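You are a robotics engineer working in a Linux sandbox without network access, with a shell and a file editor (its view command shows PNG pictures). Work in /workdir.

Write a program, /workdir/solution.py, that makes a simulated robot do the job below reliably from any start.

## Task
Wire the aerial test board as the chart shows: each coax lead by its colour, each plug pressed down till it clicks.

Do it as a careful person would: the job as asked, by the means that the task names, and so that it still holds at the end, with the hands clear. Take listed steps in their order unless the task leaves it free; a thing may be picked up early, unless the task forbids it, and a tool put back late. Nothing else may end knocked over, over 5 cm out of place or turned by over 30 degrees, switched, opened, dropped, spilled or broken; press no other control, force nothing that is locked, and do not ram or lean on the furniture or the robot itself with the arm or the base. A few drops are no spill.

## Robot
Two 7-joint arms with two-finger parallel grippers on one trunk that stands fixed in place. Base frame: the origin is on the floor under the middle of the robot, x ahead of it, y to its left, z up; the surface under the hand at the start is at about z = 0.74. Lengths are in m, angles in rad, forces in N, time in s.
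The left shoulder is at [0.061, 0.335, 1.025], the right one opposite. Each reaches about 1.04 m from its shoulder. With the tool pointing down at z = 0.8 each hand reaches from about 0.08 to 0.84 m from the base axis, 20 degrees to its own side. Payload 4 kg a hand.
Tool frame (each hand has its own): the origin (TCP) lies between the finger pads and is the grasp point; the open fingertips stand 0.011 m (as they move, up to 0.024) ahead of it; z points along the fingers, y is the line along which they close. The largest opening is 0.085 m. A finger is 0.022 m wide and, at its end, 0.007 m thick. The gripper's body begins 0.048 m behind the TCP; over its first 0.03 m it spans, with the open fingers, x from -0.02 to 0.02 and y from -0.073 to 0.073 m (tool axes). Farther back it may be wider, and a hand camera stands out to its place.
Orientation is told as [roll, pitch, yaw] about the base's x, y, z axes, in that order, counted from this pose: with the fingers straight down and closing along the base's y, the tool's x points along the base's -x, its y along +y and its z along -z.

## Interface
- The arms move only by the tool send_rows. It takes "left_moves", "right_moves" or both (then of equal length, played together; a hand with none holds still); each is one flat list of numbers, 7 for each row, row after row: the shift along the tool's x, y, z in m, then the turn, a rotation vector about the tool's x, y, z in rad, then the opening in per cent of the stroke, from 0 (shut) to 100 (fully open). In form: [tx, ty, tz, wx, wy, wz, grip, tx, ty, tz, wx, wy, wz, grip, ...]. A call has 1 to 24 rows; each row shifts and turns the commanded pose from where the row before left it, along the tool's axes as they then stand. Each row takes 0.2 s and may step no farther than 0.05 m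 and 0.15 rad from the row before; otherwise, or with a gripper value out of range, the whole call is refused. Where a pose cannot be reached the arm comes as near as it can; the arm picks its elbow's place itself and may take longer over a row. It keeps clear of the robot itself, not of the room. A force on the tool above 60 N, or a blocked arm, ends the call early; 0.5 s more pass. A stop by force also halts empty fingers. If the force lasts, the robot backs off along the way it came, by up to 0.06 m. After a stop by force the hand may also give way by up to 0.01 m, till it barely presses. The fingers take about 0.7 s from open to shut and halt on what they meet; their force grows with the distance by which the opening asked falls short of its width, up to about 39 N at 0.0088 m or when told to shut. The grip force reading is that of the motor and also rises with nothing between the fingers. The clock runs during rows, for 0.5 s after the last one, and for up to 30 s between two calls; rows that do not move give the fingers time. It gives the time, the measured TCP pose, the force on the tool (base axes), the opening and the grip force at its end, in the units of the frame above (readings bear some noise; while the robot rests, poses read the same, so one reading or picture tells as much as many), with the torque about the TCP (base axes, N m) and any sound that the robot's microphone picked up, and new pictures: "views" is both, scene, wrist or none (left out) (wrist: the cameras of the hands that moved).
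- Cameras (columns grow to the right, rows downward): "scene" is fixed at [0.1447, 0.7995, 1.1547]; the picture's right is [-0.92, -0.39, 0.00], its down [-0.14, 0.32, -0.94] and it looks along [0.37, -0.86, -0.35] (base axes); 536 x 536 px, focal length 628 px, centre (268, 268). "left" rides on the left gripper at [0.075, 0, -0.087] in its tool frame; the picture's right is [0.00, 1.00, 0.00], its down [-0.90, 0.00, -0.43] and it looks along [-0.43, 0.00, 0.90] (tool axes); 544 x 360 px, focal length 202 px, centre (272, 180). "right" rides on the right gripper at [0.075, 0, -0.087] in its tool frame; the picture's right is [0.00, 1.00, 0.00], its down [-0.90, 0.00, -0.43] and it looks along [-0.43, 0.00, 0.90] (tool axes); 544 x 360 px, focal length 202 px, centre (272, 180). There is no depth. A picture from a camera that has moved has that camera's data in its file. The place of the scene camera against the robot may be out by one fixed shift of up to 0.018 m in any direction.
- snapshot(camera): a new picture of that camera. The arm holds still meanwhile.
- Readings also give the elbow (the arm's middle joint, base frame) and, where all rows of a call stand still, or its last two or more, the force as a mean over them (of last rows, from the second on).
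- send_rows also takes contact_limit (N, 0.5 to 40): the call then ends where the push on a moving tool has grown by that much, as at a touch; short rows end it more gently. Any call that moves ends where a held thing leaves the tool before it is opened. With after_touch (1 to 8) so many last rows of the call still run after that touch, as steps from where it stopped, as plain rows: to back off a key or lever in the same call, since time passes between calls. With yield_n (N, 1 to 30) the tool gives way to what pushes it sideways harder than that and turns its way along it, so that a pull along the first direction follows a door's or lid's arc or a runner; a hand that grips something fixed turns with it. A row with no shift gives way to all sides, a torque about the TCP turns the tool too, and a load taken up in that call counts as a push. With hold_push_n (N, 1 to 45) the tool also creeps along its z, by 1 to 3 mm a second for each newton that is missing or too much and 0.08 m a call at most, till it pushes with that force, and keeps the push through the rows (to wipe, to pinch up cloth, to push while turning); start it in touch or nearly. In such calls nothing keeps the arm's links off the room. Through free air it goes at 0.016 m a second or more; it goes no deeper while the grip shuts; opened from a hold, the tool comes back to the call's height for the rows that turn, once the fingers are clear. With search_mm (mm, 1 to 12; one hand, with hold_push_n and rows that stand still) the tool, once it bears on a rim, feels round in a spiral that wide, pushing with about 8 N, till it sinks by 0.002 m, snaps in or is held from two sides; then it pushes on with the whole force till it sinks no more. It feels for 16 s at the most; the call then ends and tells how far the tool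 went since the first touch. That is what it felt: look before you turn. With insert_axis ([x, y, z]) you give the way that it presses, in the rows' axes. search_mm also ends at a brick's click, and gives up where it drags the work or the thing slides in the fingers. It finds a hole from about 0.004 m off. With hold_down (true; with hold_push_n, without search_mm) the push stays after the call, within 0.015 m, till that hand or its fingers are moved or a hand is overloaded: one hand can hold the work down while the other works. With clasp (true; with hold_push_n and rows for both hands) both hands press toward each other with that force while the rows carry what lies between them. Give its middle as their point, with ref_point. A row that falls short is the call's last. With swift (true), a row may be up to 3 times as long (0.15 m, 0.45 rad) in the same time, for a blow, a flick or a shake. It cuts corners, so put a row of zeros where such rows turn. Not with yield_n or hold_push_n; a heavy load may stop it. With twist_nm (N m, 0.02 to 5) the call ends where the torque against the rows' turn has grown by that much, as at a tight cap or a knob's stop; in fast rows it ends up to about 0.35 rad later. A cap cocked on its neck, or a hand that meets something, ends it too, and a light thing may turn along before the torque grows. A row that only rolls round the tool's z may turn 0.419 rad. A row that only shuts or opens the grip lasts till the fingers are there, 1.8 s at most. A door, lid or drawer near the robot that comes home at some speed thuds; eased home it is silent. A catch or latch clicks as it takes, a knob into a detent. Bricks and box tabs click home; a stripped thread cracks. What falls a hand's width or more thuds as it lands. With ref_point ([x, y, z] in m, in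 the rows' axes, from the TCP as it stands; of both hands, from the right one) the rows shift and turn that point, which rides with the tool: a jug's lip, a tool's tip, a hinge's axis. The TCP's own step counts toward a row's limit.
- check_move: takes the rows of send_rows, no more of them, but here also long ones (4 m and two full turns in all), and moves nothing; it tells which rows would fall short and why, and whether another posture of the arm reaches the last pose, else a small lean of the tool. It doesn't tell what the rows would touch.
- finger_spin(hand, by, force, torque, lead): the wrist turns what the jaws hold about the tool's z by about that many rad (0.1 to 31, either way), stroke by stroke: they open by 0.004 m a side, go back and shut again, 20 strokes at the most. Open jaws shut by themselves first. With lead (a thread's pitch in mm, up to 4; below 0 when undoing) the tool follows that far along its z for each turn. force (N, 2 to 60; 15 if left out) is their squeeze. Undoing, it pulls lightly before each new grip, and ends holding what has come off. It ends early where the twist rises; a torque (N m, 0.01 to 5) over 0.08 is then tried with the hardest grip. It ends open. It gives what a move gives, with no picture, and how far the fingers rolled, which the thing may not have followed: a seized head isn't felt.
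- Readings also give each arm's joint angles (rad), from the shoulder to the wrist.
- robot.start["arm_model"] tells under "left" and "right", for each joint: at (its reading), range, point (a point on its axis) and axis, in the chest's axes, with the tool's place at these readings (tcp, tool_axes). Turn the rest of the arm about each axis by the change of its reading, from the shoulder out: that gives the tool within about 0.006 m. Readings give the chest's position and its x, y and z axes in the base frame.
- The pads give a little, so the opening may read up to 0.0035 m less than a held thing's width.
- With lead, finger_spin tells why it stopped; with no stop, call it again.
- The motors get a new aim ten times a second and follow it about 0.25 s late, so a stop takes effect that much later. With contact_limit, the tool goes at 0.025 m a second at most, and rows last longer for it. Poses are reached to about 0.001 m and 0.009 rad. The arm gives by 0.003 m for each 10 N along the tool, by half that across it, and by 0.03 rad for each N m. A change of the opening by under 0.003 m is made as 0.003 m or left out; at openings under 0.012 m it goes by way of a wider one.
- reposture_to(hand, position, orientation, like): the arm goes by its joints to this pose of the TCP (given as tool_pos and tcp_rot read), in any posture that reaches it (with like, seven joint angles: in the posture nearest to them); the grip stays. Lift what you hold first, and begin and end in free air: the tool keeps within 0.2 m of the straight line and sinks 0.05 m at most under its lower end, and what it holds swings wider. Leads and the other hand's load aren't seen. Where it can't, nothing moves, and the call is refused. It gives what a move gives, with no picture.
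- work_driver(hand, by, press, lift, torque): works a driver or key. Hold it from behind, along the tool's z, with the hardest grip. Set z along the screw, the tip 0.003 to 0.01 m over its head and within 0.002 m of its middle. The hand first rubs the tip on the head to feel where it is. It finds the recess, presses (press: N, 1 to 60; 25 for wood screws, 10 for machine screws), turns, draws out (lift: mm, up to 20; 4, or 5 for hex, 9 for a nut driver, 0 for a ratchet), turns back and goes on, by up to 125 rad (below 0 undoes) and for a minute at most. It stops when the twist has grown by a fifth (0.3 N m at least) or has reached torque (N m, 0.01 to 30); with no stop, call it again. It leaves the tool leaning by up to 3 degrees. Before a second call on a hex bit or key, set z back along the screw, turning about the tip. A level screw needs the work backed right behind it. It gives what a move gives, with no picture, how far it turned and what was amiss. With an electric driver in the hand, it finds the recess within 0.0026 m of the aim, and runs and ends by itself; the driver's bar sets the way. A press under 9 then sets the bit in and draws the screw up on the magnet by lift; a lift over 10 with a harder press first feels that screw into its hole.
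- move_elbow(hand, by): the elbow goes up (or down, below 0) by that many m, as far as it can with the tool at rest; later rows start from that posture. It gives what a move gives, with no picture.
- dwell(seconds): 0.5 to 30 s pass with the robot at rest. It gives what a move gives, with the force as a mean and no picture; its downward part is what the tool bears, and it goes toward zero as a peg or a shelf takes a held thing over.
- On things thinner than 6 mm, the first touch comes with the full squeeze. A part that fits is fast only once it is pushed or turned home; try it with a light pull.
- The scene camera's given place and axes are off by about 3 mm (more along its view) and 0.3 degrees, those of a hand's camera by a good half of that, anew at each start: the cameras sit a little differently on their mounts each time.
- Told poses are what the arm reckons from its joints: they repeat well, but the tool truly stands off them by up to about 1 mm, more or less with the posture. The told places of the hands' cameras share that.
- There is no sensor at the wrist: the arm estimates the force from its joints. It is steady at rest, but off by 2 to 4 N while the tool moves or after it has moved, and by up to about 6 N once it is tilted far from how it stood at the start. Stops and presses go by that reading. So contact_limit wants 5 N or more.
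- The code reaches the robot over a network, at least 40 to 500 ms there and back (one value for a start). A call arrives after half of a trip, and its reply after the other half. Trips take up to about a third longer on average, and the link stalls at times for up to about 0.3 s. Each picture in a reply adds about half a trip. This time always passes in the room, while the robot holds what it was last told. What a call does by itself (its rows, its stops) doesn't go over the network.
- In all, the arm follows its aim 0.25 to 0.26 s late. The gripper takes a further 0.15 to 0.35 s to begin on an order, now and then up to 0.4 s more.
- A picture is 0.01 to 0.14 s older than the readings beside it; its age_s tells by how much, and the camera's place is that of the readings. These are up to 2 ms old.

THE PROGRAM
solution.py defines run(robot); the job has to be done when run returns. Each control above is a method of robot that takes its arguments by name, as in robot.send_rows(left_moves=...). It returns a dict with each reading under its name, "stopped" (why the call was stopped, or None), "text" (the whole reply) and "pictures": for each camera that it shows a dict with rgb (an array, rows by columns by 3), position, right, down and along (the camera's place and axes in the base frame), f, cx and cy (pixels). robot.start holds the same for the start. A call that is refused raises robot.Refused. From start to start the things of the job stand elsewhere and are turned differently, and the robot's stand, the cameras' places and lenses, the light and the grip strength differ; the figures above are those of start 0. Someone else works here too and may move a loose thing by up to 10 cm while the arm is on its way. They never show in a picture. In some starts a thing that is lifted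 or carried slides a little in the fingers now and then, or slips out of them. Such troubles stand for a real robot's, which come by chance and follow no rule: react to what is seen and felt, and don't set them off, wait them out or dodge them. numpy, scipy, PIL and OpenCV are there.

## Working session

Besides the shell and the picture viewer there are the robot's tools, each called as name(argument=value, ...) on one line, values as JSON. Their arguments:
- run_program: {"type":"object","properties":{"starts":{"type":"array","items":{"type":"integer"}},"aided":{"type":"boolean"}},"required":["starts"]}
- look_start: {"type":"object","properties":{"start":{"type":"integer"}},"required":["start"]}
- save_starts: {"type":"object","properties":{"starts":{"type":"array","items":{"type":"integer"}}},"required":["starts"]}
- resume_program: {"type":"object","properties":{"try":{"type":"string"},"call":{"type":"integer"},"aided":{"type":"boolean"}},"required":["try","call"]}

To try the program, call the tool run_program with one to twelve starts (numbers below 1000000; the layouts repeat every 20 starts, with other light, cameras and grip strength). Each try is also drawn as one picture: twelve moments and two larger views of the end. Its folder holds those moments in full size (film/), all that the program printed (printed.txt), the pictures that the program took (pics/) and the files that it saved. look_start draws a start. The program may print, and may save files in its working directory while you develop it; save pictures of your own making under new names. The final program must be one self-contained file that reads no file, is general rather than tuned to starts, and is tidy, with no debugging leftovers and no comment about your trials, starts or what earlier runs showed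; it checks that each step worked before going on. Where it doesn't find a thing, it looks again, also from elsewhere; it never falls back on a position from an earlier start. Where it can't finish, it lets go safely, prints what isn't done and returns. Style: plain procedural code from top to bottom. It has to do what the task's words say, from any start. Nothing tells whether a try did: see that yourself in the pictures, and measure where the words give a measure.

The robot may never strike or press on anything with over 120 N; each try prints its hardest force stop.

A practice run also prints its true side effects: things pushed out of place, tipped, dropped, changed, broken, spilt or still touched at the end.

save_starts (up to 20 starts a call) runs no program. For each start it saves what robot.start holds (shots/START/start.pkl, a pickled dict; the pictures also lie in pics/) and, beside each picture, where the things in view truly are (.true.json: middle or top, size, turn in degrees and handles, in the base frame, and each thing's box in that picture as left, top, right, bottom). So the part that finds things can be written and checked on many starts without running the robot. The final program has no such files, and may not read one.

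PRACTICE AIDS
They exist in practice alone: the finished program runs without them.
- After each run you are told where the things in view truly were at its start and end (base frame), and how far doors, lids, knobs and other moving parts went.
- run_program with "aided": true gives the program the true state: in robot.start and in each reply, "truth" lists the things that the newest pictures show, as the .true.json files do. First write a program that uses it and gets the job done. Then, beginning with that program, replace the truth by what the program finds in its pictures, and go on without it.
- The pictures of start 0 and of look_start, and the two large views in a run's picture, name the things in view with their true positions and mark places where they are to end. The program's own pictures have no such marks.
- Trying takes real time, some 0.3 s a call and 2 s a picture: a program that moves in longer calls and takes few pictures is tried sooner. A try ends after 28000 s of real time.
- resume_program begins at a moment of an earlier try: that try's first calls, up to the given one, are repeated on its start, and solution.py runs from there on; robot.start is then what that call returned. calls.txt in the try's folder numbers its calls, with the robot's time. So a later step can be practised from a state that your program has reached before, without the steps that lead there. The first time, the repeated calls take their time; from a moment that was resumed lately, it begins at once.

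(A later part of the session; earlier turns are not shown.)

run_program(starts=[152,153,154,155,156,157,158,159,140,145,147,150], aided=true)

```text
start 152: the program ran to its end; ended at 1261 s after 631 calls; force stops 0; side effects: none; picture: runs/045_start152/film.png
truly, at the start (base frame, m): yellow coax lead middle [0.534, 0.181, 0.743]; yellow coax plug middle [0.435, 0.206, 0.747], turned -91.0 degrees; yellow coax plug middle [0.434, 0.162, 0.747], turned -91.0 degrees; green coax lead middle [0.661, 0.138, 0.743]; green coax plug middle [0.569, 0.18, 0.747], turned -102.0 degrees; green coax plug middle [0.558, 0.137, 0.747], turned -101.0 degrees; red coax lead middle [0.51, 0.324, 0.743]; red coax plug middle [0.408, 0.313, 0.747], turned -71.0 degrees; red coax plug middle [0.422, 0.272, 0.747], turned -71.0 degrees; blue coax lead middle [0.527, -0.391, 0.745]; blue coax plug middle [0.428, -0.408, 0.748], turned -68.0 degrees; blue coax plug middle [0.444, -0.452, 0.747], turned -65.0 degrees; purple coax lead middle [0.492, -0.338, 0.745]; purple coax plug middle [0.417, -0.272, 0.747], turned -119.0 degrees; purple coax plug middle [0.394, -0.307, 0.747], turned -119.0 degrees
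truly, at the end (base frame, m): yellow coax lead middle [0.589, -0.026, 0.875]; yellow coax plug middle [0.519, -0.04, 0.791], turned -120.0 degrees; yellow coax plug middle [0.65, 0.045, 0.812], turned -58.0 degrees; green coax lead middle [0.491, -0.006, 0.845]; green coax plug middle [0.52, -0.086, 0.791], turned -159.0 degrees; green coax plug middle [0.52, 0.064, 0.798], turned -37.0 degrees; red coax lead middle [0.549, -0.062, 0.868]; red coax plug middle [0.521, -0.143, 0.794], turned -132.0 degrees; red coax plug middle [0.52, 0.018, 0.798], turned -75.0 degrees; blue coax lead middle [0.597, -0.161, 0.871]; blue coax plug middle [0.52, -0.189, 0.794], turned -121.0 degrees; blue coax plug middle [0.65, -0.092, 0.812], turned -134.0 degrees; purple coax lead middle [0.595, -0.208, 0.872]; purple coax plug middle [0.52, -0.235, 0.794], turned -125.0 degrees; purple coax plug middle [0.65, -0.143, 0.812], turned -129.0 degrees
green lead: no hand can take a plug
green lead: no hand can take a plug
green lead: no hand can take a plug
green lead: no hand can take a plug
green lead: no hand can take a plug
green lead: no hand can take a plug
green lead: no hand can take a plug
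green lead: no hand can take a plug
green lead: no hand can take a plug
green lead: no hand can take a plug
green lead: no hand can take a plug
green lead: no hand can take a plug
green lead: no hand can take a plug
green lead: no hand can take a plug
green lead: no hand can take a plug
green lead: no hand can take a plug
green lead: no hand can take a plug
green lead: no hand can take a plug
green lead: no hand can take a plug
green lead: no hand can take a plug
green lead: no hand can take a plug
green lead: no hand can take a plug
green lead: no hand can take a plug
green lead: no hand can take a plug
green lead: no hand can take a plug
green lead: no hand can take a plug
green lead: no hand can take a plug
green lead: no hand can take a plug
green lead: no hand can take a plug
green lead: no hand can take a plug
green lead: no hand can take a plug
green lead: no hand can take a plug
green lead: no hand can take a plug
green lead: no hand can take a plug
green lead: no hand can take a plug
green lead: no hand can take a plug
green lead: no hand can take a plug
green lead: no hand can take a plug
green lead: no hand can take a plug
green lead: no hand can take a plug
green lead: no hand can take a plug
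green lead: no hand can take a plug
green lead: no hand can take a plug
green lead: no hand can take a plug
green lead: no hand can take a plug
green lead: no hand can take a plug
green lead: no hand can take a plug
green lead: no hand can take a plug
green lead: no hand can take a plug
green lead: no hand can take a plug
green lead: no hand can take a plug
green lead: no hand can take a plug
green lead: the plug in amplifier IN did not click
done: all leads are wired as the chart shows, and every plug has clicked

start 153: the program ran to its end; ended at 1184 s after 557 calls; force stops 0; side effects: none; picture: runs/045_start153/film.png
truly, at the start (base frame, m): yellow coax lead middle [0.399, 0.247, 0.743]; yellow coax plug middle [0.304, 0.283, 0.747], turned -98.0 degrees; yellow coax plug middle [0.297, 0.24, 0.747], turned -98.0 degrees; green coax lead middle [0.371, 0.166, 0.744]; green coax plug middle [0.292, 0.152, 0.747], turned -97.0 degrees; green coax plug middle [0.287, 0.108, 0.747], turned -97.0 degrees; red coax lead middle [0.487, 0.288, 0.744]; red coax plug middle [0.385, 0.296, 0.747], turned -82.0 degrees; red coax plug middle [0.391, 0.252, 0.748], turned -81.0 degrees; blue coax lead middle [0.645, -0.402, 0.743]; blue coax plug middle [0.553, -0.352, 0.747], turned -104.0 degrees; blue coax plug middle [0.541, -0.423, 0.747], turned -91.0 degrees; purple coax lead middle [0.52, -0.343, 0.743]; purple coax plug middle [0.451, -0.268, 0.747], turned -125.0 degrees; purple coax plug middle [0.426, -0.304, 0.747], turned -125.0 degrees; wiring chart middle [0.773, -0.084, 0.873], turned -81.0 degrees
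truly, at the end (base frame, m): yellow coax lead middle [0.492, 0.023, 0.878]; yellow coax plug middle [0.42, 0.01, 0.79], turned -29.0 degrees; yellow coax plug middle [0.55, 0.095, 0.812], turned -71.0 degrees; green coax lead middle [0.407, 0.06, 0.81]; green coax plug middle [0.419, 0.114, 0.798], turned -70.0 degrees; green coax plug middle [0.42, -0.036, 0.79], turned -135.0 degrees; red coax lead middle [0.446, -0.012, 0.868]; red coax plug middle [0.42, -0.093, 0.794], turned -114.0 degrees; red coax plug middle [0.42, 0.068, 0.798], turned -76.0 degrees; blue coax lead middle [0.485, -0.097, 0.882]; blue coax plug middle [0.42, -0.139, 0.794], turned -137.0 degrees; blue coax plug middle [0.55, -0.043, 0.812], turned -121.0 degrees; purple coax lead middle [0.48, -0.122, 0.875]; purple coax plug middle [0.42, -0.185, 0.794], turned -141.0 degrees; purple coax plug middle [0.551, -0.093, 0.812], turned 76.0 degrees
yellow lead: the left arm was stopped: stopped (left hand): the held thing left the tool; the commanded pose is now the measured one
red lead: something was in the fingers' way
green lead: the plug was not gripped cleanly
green lead: the plug does not sit rightly in the fingers
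done: all leads are wired as the chart shows, and every plug has clicked

start 154: the program ran to its end; ended at 1466 s after 703 calls; force stops 0; side effects: none; picture: runs/045_start154/film.png
truly, at the start (base frame, m): yellow coax lead middle [0.547, 0.369, 0.743]; yellow coax plug middle [0.443, 0.367, 0.747], turned -63.0 degrees; yellow coax plug middle [0.462, 0.328, 0.747], turned -63.0 degrees; green coax lead middle [0.579, 0.247, 0.743]; green coax plug middle [0.482, 0.28, 0.747], turned -96.0 degrees; green coax plug middle [0.478, 0.237, 0.747], turned -96.0 degrees; red coax lead middle [0.63, 0.407, 0.743]; red coax plug middle [0.546, 0.466, 0.747], turned -112.0 degrees; red coax plug middle [0.529, 0.425, 0.747], turned -112.0 degrees; blue coax lead middle [0.618, -0.332, 0.743]; blue coax plug middle [0.526, -0.288, 0.747], turned -103.0 degrees; blue coax plug middle [0.516, -0.331, 0.747], turned -103.0 degrees; purple coax lead middle [0.484, -0.223, 0.743]; purple coax plug middle [0.384, -0.245, 0.747], turned -65.0 degrees; purple coax plug middle [0.402, -0.285, 0.747], turned -65.0 degrees
truly, at the end (base frame, m): yellow coax lead middle [0.55, 0.085, 0.817]; yellow coax plug middle [0.6, 0.145, 0.812], turned 153.0 degrees; yellow coax plug middle [0.47, 0.06, 0.79], turned 20.0 degrees; green coax lead middle [0.482, 0.08, 0.882]; green coax plug middle [0.47, 0.164, 0.798], turned 129.0 degrees; green coax plug middle [0.47, 0.014, 0.79], turned -49.0 degrees; red coax lead middle [0.499, 0.036, 0.857]; red coax plug middle [0.47, -0.043, 0.794], turned -131.0 degrees; red coax plug middle [0.47, 0.118, 0.798], turned -154.0 degrees; blue coax lead middle [0.548, -0.063, 0.869]; blue coax plug middle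 [0.47, -0.089, 0.794], turned -121.0 degrees; blue coax plug middle [0.6, 0.007, 0.812], turned -130.0 degrees; purple coax lead middle [0.548, -0.111, 0.869]; purple coax plug middle [0.47, -0.135, 0.794], turned -125.0 degrees; purple coax plug middle [0.6, -0.043, 0.812], turned -110.0 degrees
yellow lead: the left arm was stopped: stopped (left hand): the held thing left the tool; the commanded pose is now the measured one
red lead: something was in the fingers' way
red lead: something was in the fingers' way
red lead: the plug slipped out of the fingers
green lead: no hand can take a plug
green lead: something was in the fingers' way
green lead: no hand can take a plug
green lead: no hand can take a plug
green lead: something was in the fingers' way
green lead: something was in the fingers' way
done: all leads are wired as the chart shows, and every plug has clicked

start 155: the program ran to its end; ended at 815 s after 412 calls; force stops 0; side effects: none; picture: runs/045_start155/film.png
truly, at the start (base frame, m): yellow coax lead middle [0.387, 0.226, 0.743]; yellow coax plug middle [0.295, 0.268, 0.747], turned -102.0 degrees; yellow coax plug middle [0.285, 0.225, 0.747], turned -102.0 degrees; green coax lead middle [0.512, 0.206, 0.743]; green coax plug middle [0.411, 0.23, 0.747], turned -89.0 degrees; green coax plug middle [0.415, 0.165, 0.747], turned -79.0 degrees; red coax lead middle [0.446, 0.417, 0.743]; red coax plug middle [0.344, 0.428, 0.747], turned -84.0 degrees; red coax plug middle [0.349, 0.385, 0.747], turned -84.0 degrees; blue coax lead middle [0.507, -0.463, 0.743]; blue coax plug middle [0.429, -0.397, 0.747], turned -118.0 degrees; blue coax plug middle [0.409, -0.436, 0.747], turned -118.0 degrees; purple coax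 lead middle [0.528, -0.322, 0.743]; purple coax plug middle [0.432, -0.29, 0.747], turned -96.0 degrees; purple coax plug middle [0.427, -0.334, 0.747], turned -96.0 degrees; wiring chart middle [0.719, -0.115, 0.873], turned -87.0 degrees
truly, at the end (base frame, m): yellow coax lead middle [0.439, 0.026, 0.875]; yellow coax plug middle [0.37, 0.01, 0.79], turned -104.0 degrees; yellow coax plug middle [0.5, 0.095, 0.812], turned -63.0 degrees; green coax lead middle [0.382, 0.028, 0.876]; green coax plug middle [0.37, 0.114, 0.798], turned 91.0 degrees; green coax plug middle [0.37, -0.036, 0.79], turned -43.0 degrees; red coax lead middle [0.398, -0.011, 0.868]; red coax plug middle [0.37, -0.093, 0.794], turned -147.0 degrees; red coax plug middle [0.37, 0.068, 0.798], turned -60.0 degrees; blue coax lead middle [0.443, -0.106, 0.88]; blue coax plug middle [0.37, -0.139, 0.794], turned -132.0 degrees; blue coax plug middle [0.5, -0.043, 0.812], turned -156.0 degrees; purple coax lead middle [0.421, -0.111, 0.867]; purple coax plug middle [0.37, -0.185, 0.794], turned -126.0 degrees; purple coax plug middle [0.5, -0.093, 0.812], turned 73.0 degrees
done: all leads are wired as the chart shows, and every plug has clicked

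start 156: the program ran to its end; ended at 864 s after 450 calls; force stops 0; side effects: none; picture: runs/045_start156/film.png
truly, at the start (base frame, m): yellow coax lead middle [0.536, 0.345, 0.743]; yellow coax plug middle [0.44, 0.381, 0.747], turned -98.0 degrees; yellow coax plug middle [0.434, 0.337, 0.747], turned -98.0 degrees; green coax lead middle [0.367, 0.233, 0.743]; green coax plug middle [0.266, 0.251, 0.747], turned -87.0 degrees; green coax plug middle [0.268, 0.207, 0.747], turned -87.0 degrees; red coax lead middle [0.524, 0.521, 0.743]; red coax plug middle [0.423, 0.509, 0.747], turned -71.0 degrees; red coax plug middle [0.437, 0.468, 0.747], turned -71.0 degrees; blue coax lead middle [0.372, -0.278, 0.743]; blue coax plug middle [0.275, -0.245, 0.747], turned -93.0 degrees; blue coax plug middle [0.272, -0.289, 0.747], turned -93.0 degrees; purple coax lead middle [0.508, -0.211, 0.743]; purple coax plug middle [0.406, -0.204, 0.747], turned -82.0 degrees; purple coax plug middle [0.413, -0.248, 0.747], turned -82.0 degrees; wiring chart middle [0.685, -0.095, 0.873], turned -98.0 degrees
truly, at the end (base frame, m): yellow coax lead middle [0.442, 0.073, 0.878]; yellow coax plug middle [0.37, 0.06, 0.79], turned -83.0 degrees; yellow coax plug middle [0.5, 0.145, 0.812], turned -51.0 degrees; green coax lead middle [0.383, 0.08, 0.882]; green coax plug middle [0.37, 0.164, 0.798], turned 131.0 degrees; green coax plug middle [0.37, 0.014, 0.79], turned -39.0 degrees; red coax lead middle [0.397, 0.038, 0.869]; red coax plug middle [0.37, -0.043, 0.794], turned -153.0 degrees; red coax plug middle [0.37, 0.118, 0.798], turned -61.0 degrees; blue coax lead middle [0.443, -0.059, 0.875]; blue coax plug middle [0.37, -0.089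, 0.794], turned -131.0 degrees; blue coax plug middle [0.5, 0.007, 0.812], turned -143.0 degrees; purple coax lead middle [0.42, -0.062, 0.856]; purple coax plug middle [0.37, -0.135, 0.794], turned -131.0 degrees; purple coax plug middle [0.5, -0.043, 0.812], turned 175.0 degrees
purple lead: the plug slipped out of the fingers
yellow lead: the left arm was stopped: stopped (left hand): the held thing left the tool; the commanded pose is now the measured one
green lead: the left arm was stopped: stopped (left hand): the held thing left the tool; the commanded pose is now the measured one
done: all leads are wired as the chart shows, and every plug has clicked

start 157: the program ran to its end; ended at 1350 s after 606 calls; force stops 0; side effects: none; picture: runs/045_start157/film.png
truly, at the start (base frame, m): yellow coax lead middle [0.534, 0.3, 0.743]; yellow coax plug middle [0.434, 0.278, 0.747], turned -65.0 degrees; yellow coax plug middle [0.453, 0.239, 0.747], turned -65.0 degrees; green coax lead middle [0.519, 0.135, 0.743]; green coax plug middle [0.435, 0.188, 0.747], turned -116.0 degrees; green coax plug middle [0.416, 0.148, 0.747], turned -116.0 degrees; red coax lead middle [0.398, 0.305, 0.743]; red coax plug middle [0.299, 0.278, 0.747], turned -62.0 degrees; red coax plug middle [0.32, 0.239, 0.747], turned -62.0 degrees; blue coax lead middle [0.491, -0.415, 0.743]; blue coax plug middle [0.387, -0.416, 0.747], turned -72.0 degrees; blue coax plug middle [0.401, -0.457, 0.747], turned -72.0 degrees; purple coax lead middle [0.573, -0.359, 0.743]; purple coax plug middle [0.474, -0.336, 0.747], turned -90.0 degrees; purple coax plug middle [0.474, -0.38, 0.747], turned -90.0 degrees
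truly, at the end (base frame, m): yellow coax lead middle [0.481, -0.026, 0.859]; yellow coax plug middle [0.42, -0.039, 0.791], turned -115.0 degrees; yellow coax plug middle [0.55, 0.045, 0.812], turned -75.0 degrees; green coax lead middle [0.408, 0.007, 0.814]; green coax plug middle [0.42, 0.064, 0.798], turned -57.0 degrees; green coax plug middle [0.42, -0.086, 0.79], turned 30.0 degrees; red coax lead middle [0.44, -0.059, 0.853]; red coax plug middle [0.42, -0.144, 0.797], turned -128.0 degrees; red coax plug middle [0.42, 0.018, 0.798], turned -73.0 degrees; blue coax lead middle [0.49, -0.148, 0.847]; blue coax plug middle [0.42, -0.189, 0.794], turned -135.0 degrees; blue coax plug middle [0.549, -0.093, 0.813], turned -138.0 degrees; purple coax lead middle [0.498, -0.203, 0.861]; purple coax plug middle [0.42, -0.235, 0.794], turned -146.0 degrees; purple coax plug middle [0.55, -0.143, 0.812], turned -119.0 degrees
green lead: the plug in earth block OUT did not click
green lead: the plug was not gripped cleanly
green lead: the plug was not gripped cleanly
green lead: the plug was not gripped cleanly
done: all leads are wired as the chart shows, and every plug has clicked

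start 158: the program ran to its end; ended at 701 s after 372 calls; force stops 0; side effects: none; picture: runs/045_start158/film.png
truly, at the start (base frame, m): yellow coax lead middle [0.356, 0.221, 0.743]; yellow coax plug middle [0.28, 0.289, 0.747], turned -119.0 degrees; yellow coax plug middle [0.259, 0.25, 0.747], turned -119.0 degrees; green coax lead middle [0.369, 0.13, 0.743]; green coax plug middle [0.286, 0.18, 0.747], turned -120.0 degrees; green coax plug middle [0.265, 0.142, 0.747], turned -120.0 degrees; red coax lead middle [0.448, 0.327, 0.743]; red coax plug middle [0.354, 0.366, 0.747], turned -99.0 degrees; red coax plug middle [0.346, 0.323, 0.747], turned -99.0 degrees; blue coax lead middle [0.532, -0.437, 0.743]; blue coax plug middle [0.44, -0.393, 0.747], turned -103.0 degrees; blue coax plug middle [0.43, -0.436, 0.747], turned -103.0 degrees; purple coax lead middle [0.412, -0.354, 0.743]; purple coax plug middle [0.317, -0.321, 0.747], turned -99.0 degrees; purple coax plug middle [0.31, -0.364, 0.747], turned -100.0 degrees; wiring chart middle [0.733, 0.029, 0.873], turned -85.0 degrees
truly, at the end (base frame, m): yellow coax lead middle [0.437, -0.017, 0.874]; yellow coax plug middle [0.37, -0.04, 0.79], turned -161.0 degrees; yellow coax plug middle [0.5, 0.045, 0.812], turned -74.0 degrees; green coax lead middle [0.39, -0.016, 0.869]; green coax plug middle [0.37, -0.086, 0.79], turned -123.0 degrees; green coax plug middle [0.37, 0.064, 0.798], turned -89.0 degrees; red coax lead middle [0.398, -0.058, 0.87]; red coax plug middle [0.37, -0.143, 0.794], turned -126.0 degrees; red coax plug middle [0.37, 0.018, 0.798], turned -74.0 degrees; blue coax lead middle [0.447, -0.162, 0.871]; blue coax plug middle [0.37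, -0.189, 0.794], turned -134.0 degrees; blue coax plug middle [0.5, -0.093, 0.812], turned -124.0 degrees; purple coax lead middle [0.445, -0.211, 0.871]; purple coax plug middle [0.37, -0.235, 0.794], turned -150.0 degrees; purple coax plug middle [0.5, -0.143, 0.812], turned -112.0 degrees
done: all leads are wired as the chart shows, and every plug has clicked

start 159: the program ran to its end; ended at 728 s after 380 calls; force stops 0; side effects: none; picture: runs/045_start159/film.png
truly, at the start (base frame, m): yellow coax lead middle [0.583, 0.358, 0.743]; yellow coax plug middle [0.482, 0.359, 0.747], turned -78.0 degrees; yellow coax plug middle [0.491, 0.316, 0.747], turned -78.0 degrees; green coax lead middle [0.443, 0.233, 0.743]; green coax plug middle [0.352, 0.275, 0.747], turned -106.0 degrees; green coax plug middle [0.339, 0.233, 0.747], turned -106.0 degrees; red coax lead middle [0.418, 0.411, 0.743]; red coax plug middle [0.317, 0.424, 0.747], turned -85.0 degrees; red coax plug middle [0.321, 0.38, 0.747], turned -85.0 degrees; blue coax lead middle [0.586, -0.266, 0.743]; blue coax plug middle [0.493, -0.307, 0.747], turned -54.0 degrees; blue coax plug middle [0.519, -0.342, 0.747], turned -54.0 degrees; purple coax lead middle [0.47, -0.236, 0.743]; purple coax plug middle [0.372, -0.209, 0.747], turned -93.0 degrees; purple coax plug middle [0.369, -0.252, 0.747], turned -93.0 degrees; wiring chart middle [0.743, -0.074, 0.873], turned -89.0 degrees
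truly, at the end (base frame, m): yellow coax lead middle [0.488, 0.077, 0.875]; yellow coax plug middle [0.42, 0.06, 0.79], turned -97.0 degrees; yellow coax plug middle [0.55, 0.145, 0.812], turned -62.0 degrees; green coax lead middle [0.436, 0.08, 0.88]; green coax plug middle [0.42, 0.164, 0.798], turned 137.0 degrees; green coax plug middle [0.42, 0.014, 0.79], turned -56.0 degrees; red coax lead middle [0.447, 0.039, 0.869]; red coax plug middle [0.42, -0.043, 0.794], turned -120.0 degrees; red coax plug middle [0.42, 0.118, 0.798], turned -58.0 degrees; blue coax lead middle [0.489, -0.052, 0.883]; blue coax plug middle [0.42, -0.089, 0.794], turned -136.0 degrees; blue coax plug middle [0.55, 0.008, 0.812], turned -156.0 degrees; purple coax lead middle [0.473, -0.066, 0.873]; purple coax plug middle [0.42, -0.135, 0.794], turned -120.0 degrees; purple coax plug middle [0.55, -0.043, 0.812], turned 75.0 degrees
done: all leads are wired as the chart shows, and every plug has clicked

start 140: the program ran to its end; ended at 1291 s after 666 calls; force stops 0; side effects: none; picture: runs/045_start140/film.png
truly, at the start (base frame, m): yellow coax lead middle [0.466, 0.192, 0.743]; yellow coax plug middle [0.365, 0.203, 0.747], turned -84.0 degrees; yellow coax plug middle [0.369, 0.16, 0.747], turned -84.0 degrees; green coax lead middle [0.573, 0.23, 0.743]; green coax plug middle [0.477, 0.194, 0.747], turned -57.0 degrees; green coax plug middle [0.502, 0.158, 0.747], turned -57.0 degrees; red coax lead middle [0.609, 0.338, 0.743]; red coax plug middle [0.527, 0.399, 0.747], turned -114.0 degrees; red coax plug middle [0.509, 0.359, 0.747], turned -114.0 degrees; blue coax lead middle [0.526, -0.473, 0.743]; blue coax plug middle [0.427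, -0.446, 0.747], turned -93.0 degrees; blue coax plug middle [0.425, -0.49, 0.747], turned -93.0 degrees; purple coax lead middle [0.454, -0.271, 0.75]; purple coax plug middle [0.354, -0.245, 0.747], turned -65.0 degrees; purple coax plug middle [0.372, -0.285, 0.747], turned -65.0 degrees; wiring chart middle [0.78, -0.071, 0.873], turned -91.0 degrees
truly, at the end (base frame, m): yellow coax lead middle [0.54, -0.025, 0.876]; yellow coax plug middle [0.471, -0.04, 0.79], turned -115.0 degrees; yellow coax plug middle [0.6, 0.045, 0.812], turned -59.0 degrees; green coax lead middle [0.484, -0.012, 0.872]; green coax plug middle [0.47, -0.086, 0.79], turned -97.0 degrees; green coax plug middle [0.47, 0.064, 0.798], turned -67.0 degrees; red coax lead middle [0.497, -0.062, 0.869]; red coax plug middle [0.471, -0.143, 0.794], turned -97.0 degrees; red coax plug middle [0.47, 0.018, 0.798], turned -74.0 degrees; blue coax lead middle [0.545, -0.159, 0.873]; blue coax plug middle [0.47, -0.189, 0.794], turned -117.0 degrees; blue coax plug middle [0.6, -0.092, 0.812], turned -118.0 degrees; purple coax lead middle [0.555, -0.207, 0.878]; purple coax plug middle [0.47, -0.235, 0.794], turned -98.0 degrees; purple coax plug middle [0.6, -0.143, 0.812], turned -8.0 degrees
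purple lead: the plug was not gripped cleanly
purple lead: the plug was not gripped cleanly
purple lead: the plug was not gripped cleanly
purple lead: the plug was not gripped cleanly
purple lead: something was in the fingers' way
green lead: something was in the fingers' way
done: all leads are wired as the chart shows, and every plug has clicked

start 145: the program ran to its end; ended at 58 s after 32 calls; force stops 0; side effects: none; picture: runs/045_start145/film.png
truly, at the start (base frame, m): yellow coax lead middle [0.45, 0.307, 0.743]; yellow coax plug middle [0.35, 0.324, 0.747], turned -87.0 degrees; yellow coax plug middle [0.352, 0.28, 0.747], turned -87.0 degrees; green coax lead middle [0.435, 0.225, 0.743]; green coax plug middle [0.335, 0.235, 0.747], turned -87.0 degrees; green coax plug middle [0.337, 0.191, 0.747], turned -87.0 degrees; red coax lead middle [0.487, 0.403, 0.743]; red coax plug middle [0.386, 0.419, 0.747], turned -86.0 degrees; red coax plug middle [0.389, 0.375, 0.747], turned -86.0 degrees; blue coax lead middle [0.457, -0.303, 0.743]; blue coax plug middle [0.356, -0.287, 0.747], turned -60.0 degrees; blue coax plug middle [0.378, -0.325, 0.747], turned -60.0 degrees; purple coax lead middle [0.6, -0.24, 0.743]; purple coax plug middle [0.498, -0.241, 0.747], turned -77.0 degrees; purple coax plug middle [0.508, -0.283, 0.747], turned -77.0 degrees; wiring chart middle [0.803, -0.07, 0.873], turned -90.0 degrees
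truly, at the end (base frame, m): yellow coax lead middle [0.45, 0.307, 0.743]; yellow coax plug middle [0.35, 0.324, 0.747], turned -87.0 degrees; yellow coax plug middle [0.352, 0.28, 0.747], turned -87.0 degrees; green coax lead middle [0.435, 0.225, 0.743]; green coax plug middle [0.335, 0.235, 0.747], turned -87.0 degrees; green coax plug middle [0.337, 0.191, 0.747], turned -87.0 degrees; red coax lead middle [0.487, 0.403, 0.743]; red coax plug middle [0.386, 0.419, 0.747], turned -86.0 degrees; red coax plug middle [0.389, 0.375, 0.747], turned -86.0 degrees; blue coax lead middle [0.457, -0.303, 0.743]; blue coax plug middle [0.356, -0.287, 0.747], turned -60.0 degrees; blue coax plug middle [0.378, -0.325, 0.747], turned -60.0 degrees; purple coax lead middle [0.6, -0.24, 0.743]; purple coax plug middle [0.498, -0.241, 0.747], turned -77.0 degrees; purple coax plug middle [0.508, -0.283, 0.747], turned -77.0 degrees
stopped: the chart could not be read
not done: no lead is wired

start 147: the program ran to its end; ended at 1021 s after 429 calls; force stops 0; side effects: none; picture: runs/045_start147/film.png
truly, at the start (base frame, m): yellow coax lead middle [0.706, 0.278, 0.743]; yellow coax plug middle [0.61, 0.313, 0.747], turned -98.0 degrees; yellow coax plug middle [0.604, 0.27, 0.747], turned -98.0 degrees; green coax lead middle [0.557, 0.182, 0.743]; green coax plug middle [0.479, 0.236, 0.747], turned -125.0 degrees; green coax plug middle [0.453, 0.2, 0.747], turned -125.0 degrees; red coax lead middle [0.508, 0.446, 0.743]; red coax plug middle [0.413, 0.407, 0.747], turned -55.0 degrees; red coax plug middle [0.438, 0.371, 0.747], turned -55.0 degrees; blue coax lead middle [0.623, -0.371, 0.743]; blue coax plug middle [0.524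, -0.347, 0.747], turned -91.0 degrees; blue coax plug middle [0.523, -0.391, 0.747], turned -91.0 degrees; purple coax lead middle [0.568, -0.317, 0.745]; purple coax plug middle [0.489, -0.264, 0.747], turned -123.0 degrees; purple coax plug middle [0.465, -0.3, 0.747], turned -123.0 degrees
truly, at the end (base frame, m): yellow coax lead middle [0.568, 0.095, 0.85]; yellow coax plug middle [0.52, 0.01, 0.79], turned -121.0 degrees; yellow coax plug middle [0.648, 0.095, 0.813], turned -26.0 degrees; green coax lead middle [0.526, 0.034, 0.873]; green coax plug middle [0.521, -0.036, 0.79], turned -64.0 degrees; green coax plug middle [0.52, 0.114, 0.798], turned -77.0 degrees; red coax lead middle [0.544, -0.012, 0.866]; red coax plug middle [0.52, -0.093, 0.794], turned -116.0 degrees; red coax plug middle [0.52, 0.068, 0.798], turned -74.0 degrees; blue coax lead middle [0.599, -0.117, 0.862]; blue coax plug middle [0.52, -0.139, 0.794], turned -118.0 degrees; blue coax plug middle [0.65, -0.042, 0.812], turned -129.0 degrees; purple coax lead middle [0.598, -0.162, 0.868]; purple coax plug middle [0.52, -0.185, 0.794], turned -136.0 degrees; purple coax plug middle [0.65, -0.092, 0.812], turned -120.0 degrees
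done: all leads are wired as the chart shows, and every plug has clicked

start 150: the program ran to its end; ended at 786 s after 386 calls; force stops 0; side effects: none; picture: runs/045_start150/film.png
truly, at the start (base frame, m): yellow coax lead middle [0.434, 0.159, 0.743]; yellow coax plug middle [0.345, 0.16, 0.747], turned -98.0 degrees; yellow coax plug middle [0.34, 0.116, 0.747], turned -98.0 degrees; green coax lead middle [0.606, 0.139, 0.743]; green coax plug middle [0.521, 0.193, 0.747], turned -112.0 degrees; green coax plug middle [0.505, 0.152, 0.747], turned -112.0 degrees; red coax lead middle [0.44, 0.286, 0.743]; red coax plug middle [0.34, 0.268, 0.747], turned -67.0 degrees; red coax plug middle [0.357, 0.227, 0.747], turned -67.0 degrees; blue coax lead middle [0.665, -0.432, 0.743]; blue coax plug middle [0.563, -0.436, 0.747], turned -76.0 degrees; blue coax plug middle [0.574, -0.478, 0.747], turned -76.0 degrees; purple coax lead middle [0.459, -0.346, 0.743]; purple coax plug middle [0.371, -0.295, 0.747], turned -108.0 degrees; purple coax plug middle [0.357, -0.337, 0.747], turned -108.0 degrees; wiring chart middle [0.792, 0.004, 0.873], turned -90.0 degrees
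truly, at the end (base frame, m): yellow coax lead middle [0.529, -0.017, 0.882]; yellow coax plug middle [0.47, -0.04, 0.79], turned -11.0 degrees; yellow coax plug middle [0.6, 0.045, 0.812], turned -47.0 degrees; green coax lead middle [0.475, -0.013, 0.873]; green coax plug middle [0.47, -0.086, 0.79], turned -125.0 degrees; green coax plug middle [0.47, 0.064, 0.798], turned -77.0 degrees; red coax lead middle [0.49, -0.059, 0.872]; red coax plug middle [0.47, -0.143, 0.794], turned -113.0 degrees; red coax plug middle [0.47, 0.018, 0.798], turned -61.0 degrees; blue coax lead middle [0.55, -0.162, 0.879]; blue coax plug middle [0.47, -0.189, 0.794], turned -133.0 degrees; blue coax plug middle [0.6, -0.093, 0.812], turned 130.0 degrees; purple coax lead middle [0.528, -0.168, 0.877]; purple coax plug middle [0.47, -0.235, 0.794], turned -133.0 degrees; purple coax plug middle [0.6, -0.143, 0.812], turned 60.0 degrees
done: all leads are wired as the chart shows, and every plug has clicked
```

```bash
cd /workdir; ls; wc -l src/*; ls runs/045_start145 runs/045_start145/pics; cat runs/045_start145/printed.txt | head -40
```

```text
a.txt
b.txt
ba.py
boards.pkl
build.sh
c.sh
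core.py
core_042.py
cs.pkl
ctx.py
dev.py
ds.py
e1.py
e2.py
e3.py
e_tidy1.py
e_tidy2.py
ed.py
lib0.py
log.txt
off.py
pic.py
pics
pp.py
rs.sh
runs
shots
sm.py
solution.py
solution_043.py
src
src_011
src_017
src_023
src_027
src_029
src_035
src_037
src_042
src_043
start0
t_1v.py
t_8.py
t_F.py
t_a.py
t_arm.py
t_b.py
t_b2.py
t_ch.py
t_col.py
t_dp.py
t_eq.py
t_f2.py
t_f3.py
t_fit.py
t_grip.py
t_hand.py
t_hand2.py
t_hu.py
t_ins.py
t_ins2.py
t_land.py
t_m.py
t_m2.py
t_mv.py
t_no.py
t_none.py
t_p2.py
t_p3.py
t_p4.py
t_plan.py
t_rf.py
t_s.py
t_see.py
t_sg.py
t_sg2.py
t_sh.py
t_shape.py
t_sl.py
t_slip.py
t_spot.py
t_tilt.py
t_tilt2.py
t_wb.py
t_why.py
t_y.py
v
vw.py
x1.py
x2.py
x3.py
x4.py
x5.py
x6.py
x7.py
x8.py
  184 src/a_head.py
  350 src/b_see.py
  362 src/c_arm.py
  782 src/d_job.py
 1678 total
runs/045_start145:
calls.txt
film
film.png
log.txt
pics
printed.txt
solution.py

runs/045_start145/pics:
000_left.json
000_left.png
000_right.json
000_right.png
000_scene.json
000_scene.png
005_left.json
005_left.png
008_left.json
008_left.png
012_left.json
012_left.png
018_right.json
018_right.png
022_right.json
022_right.png
026_right.json
026_right.png
028_right.json
028_right.png
031_right.json
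031_right.png
033_right.json
033_right.png
035_right.json
035_right.png
038_right.json
038_right.png
stopped: the chart could not be read
not done: no lead is wired
```

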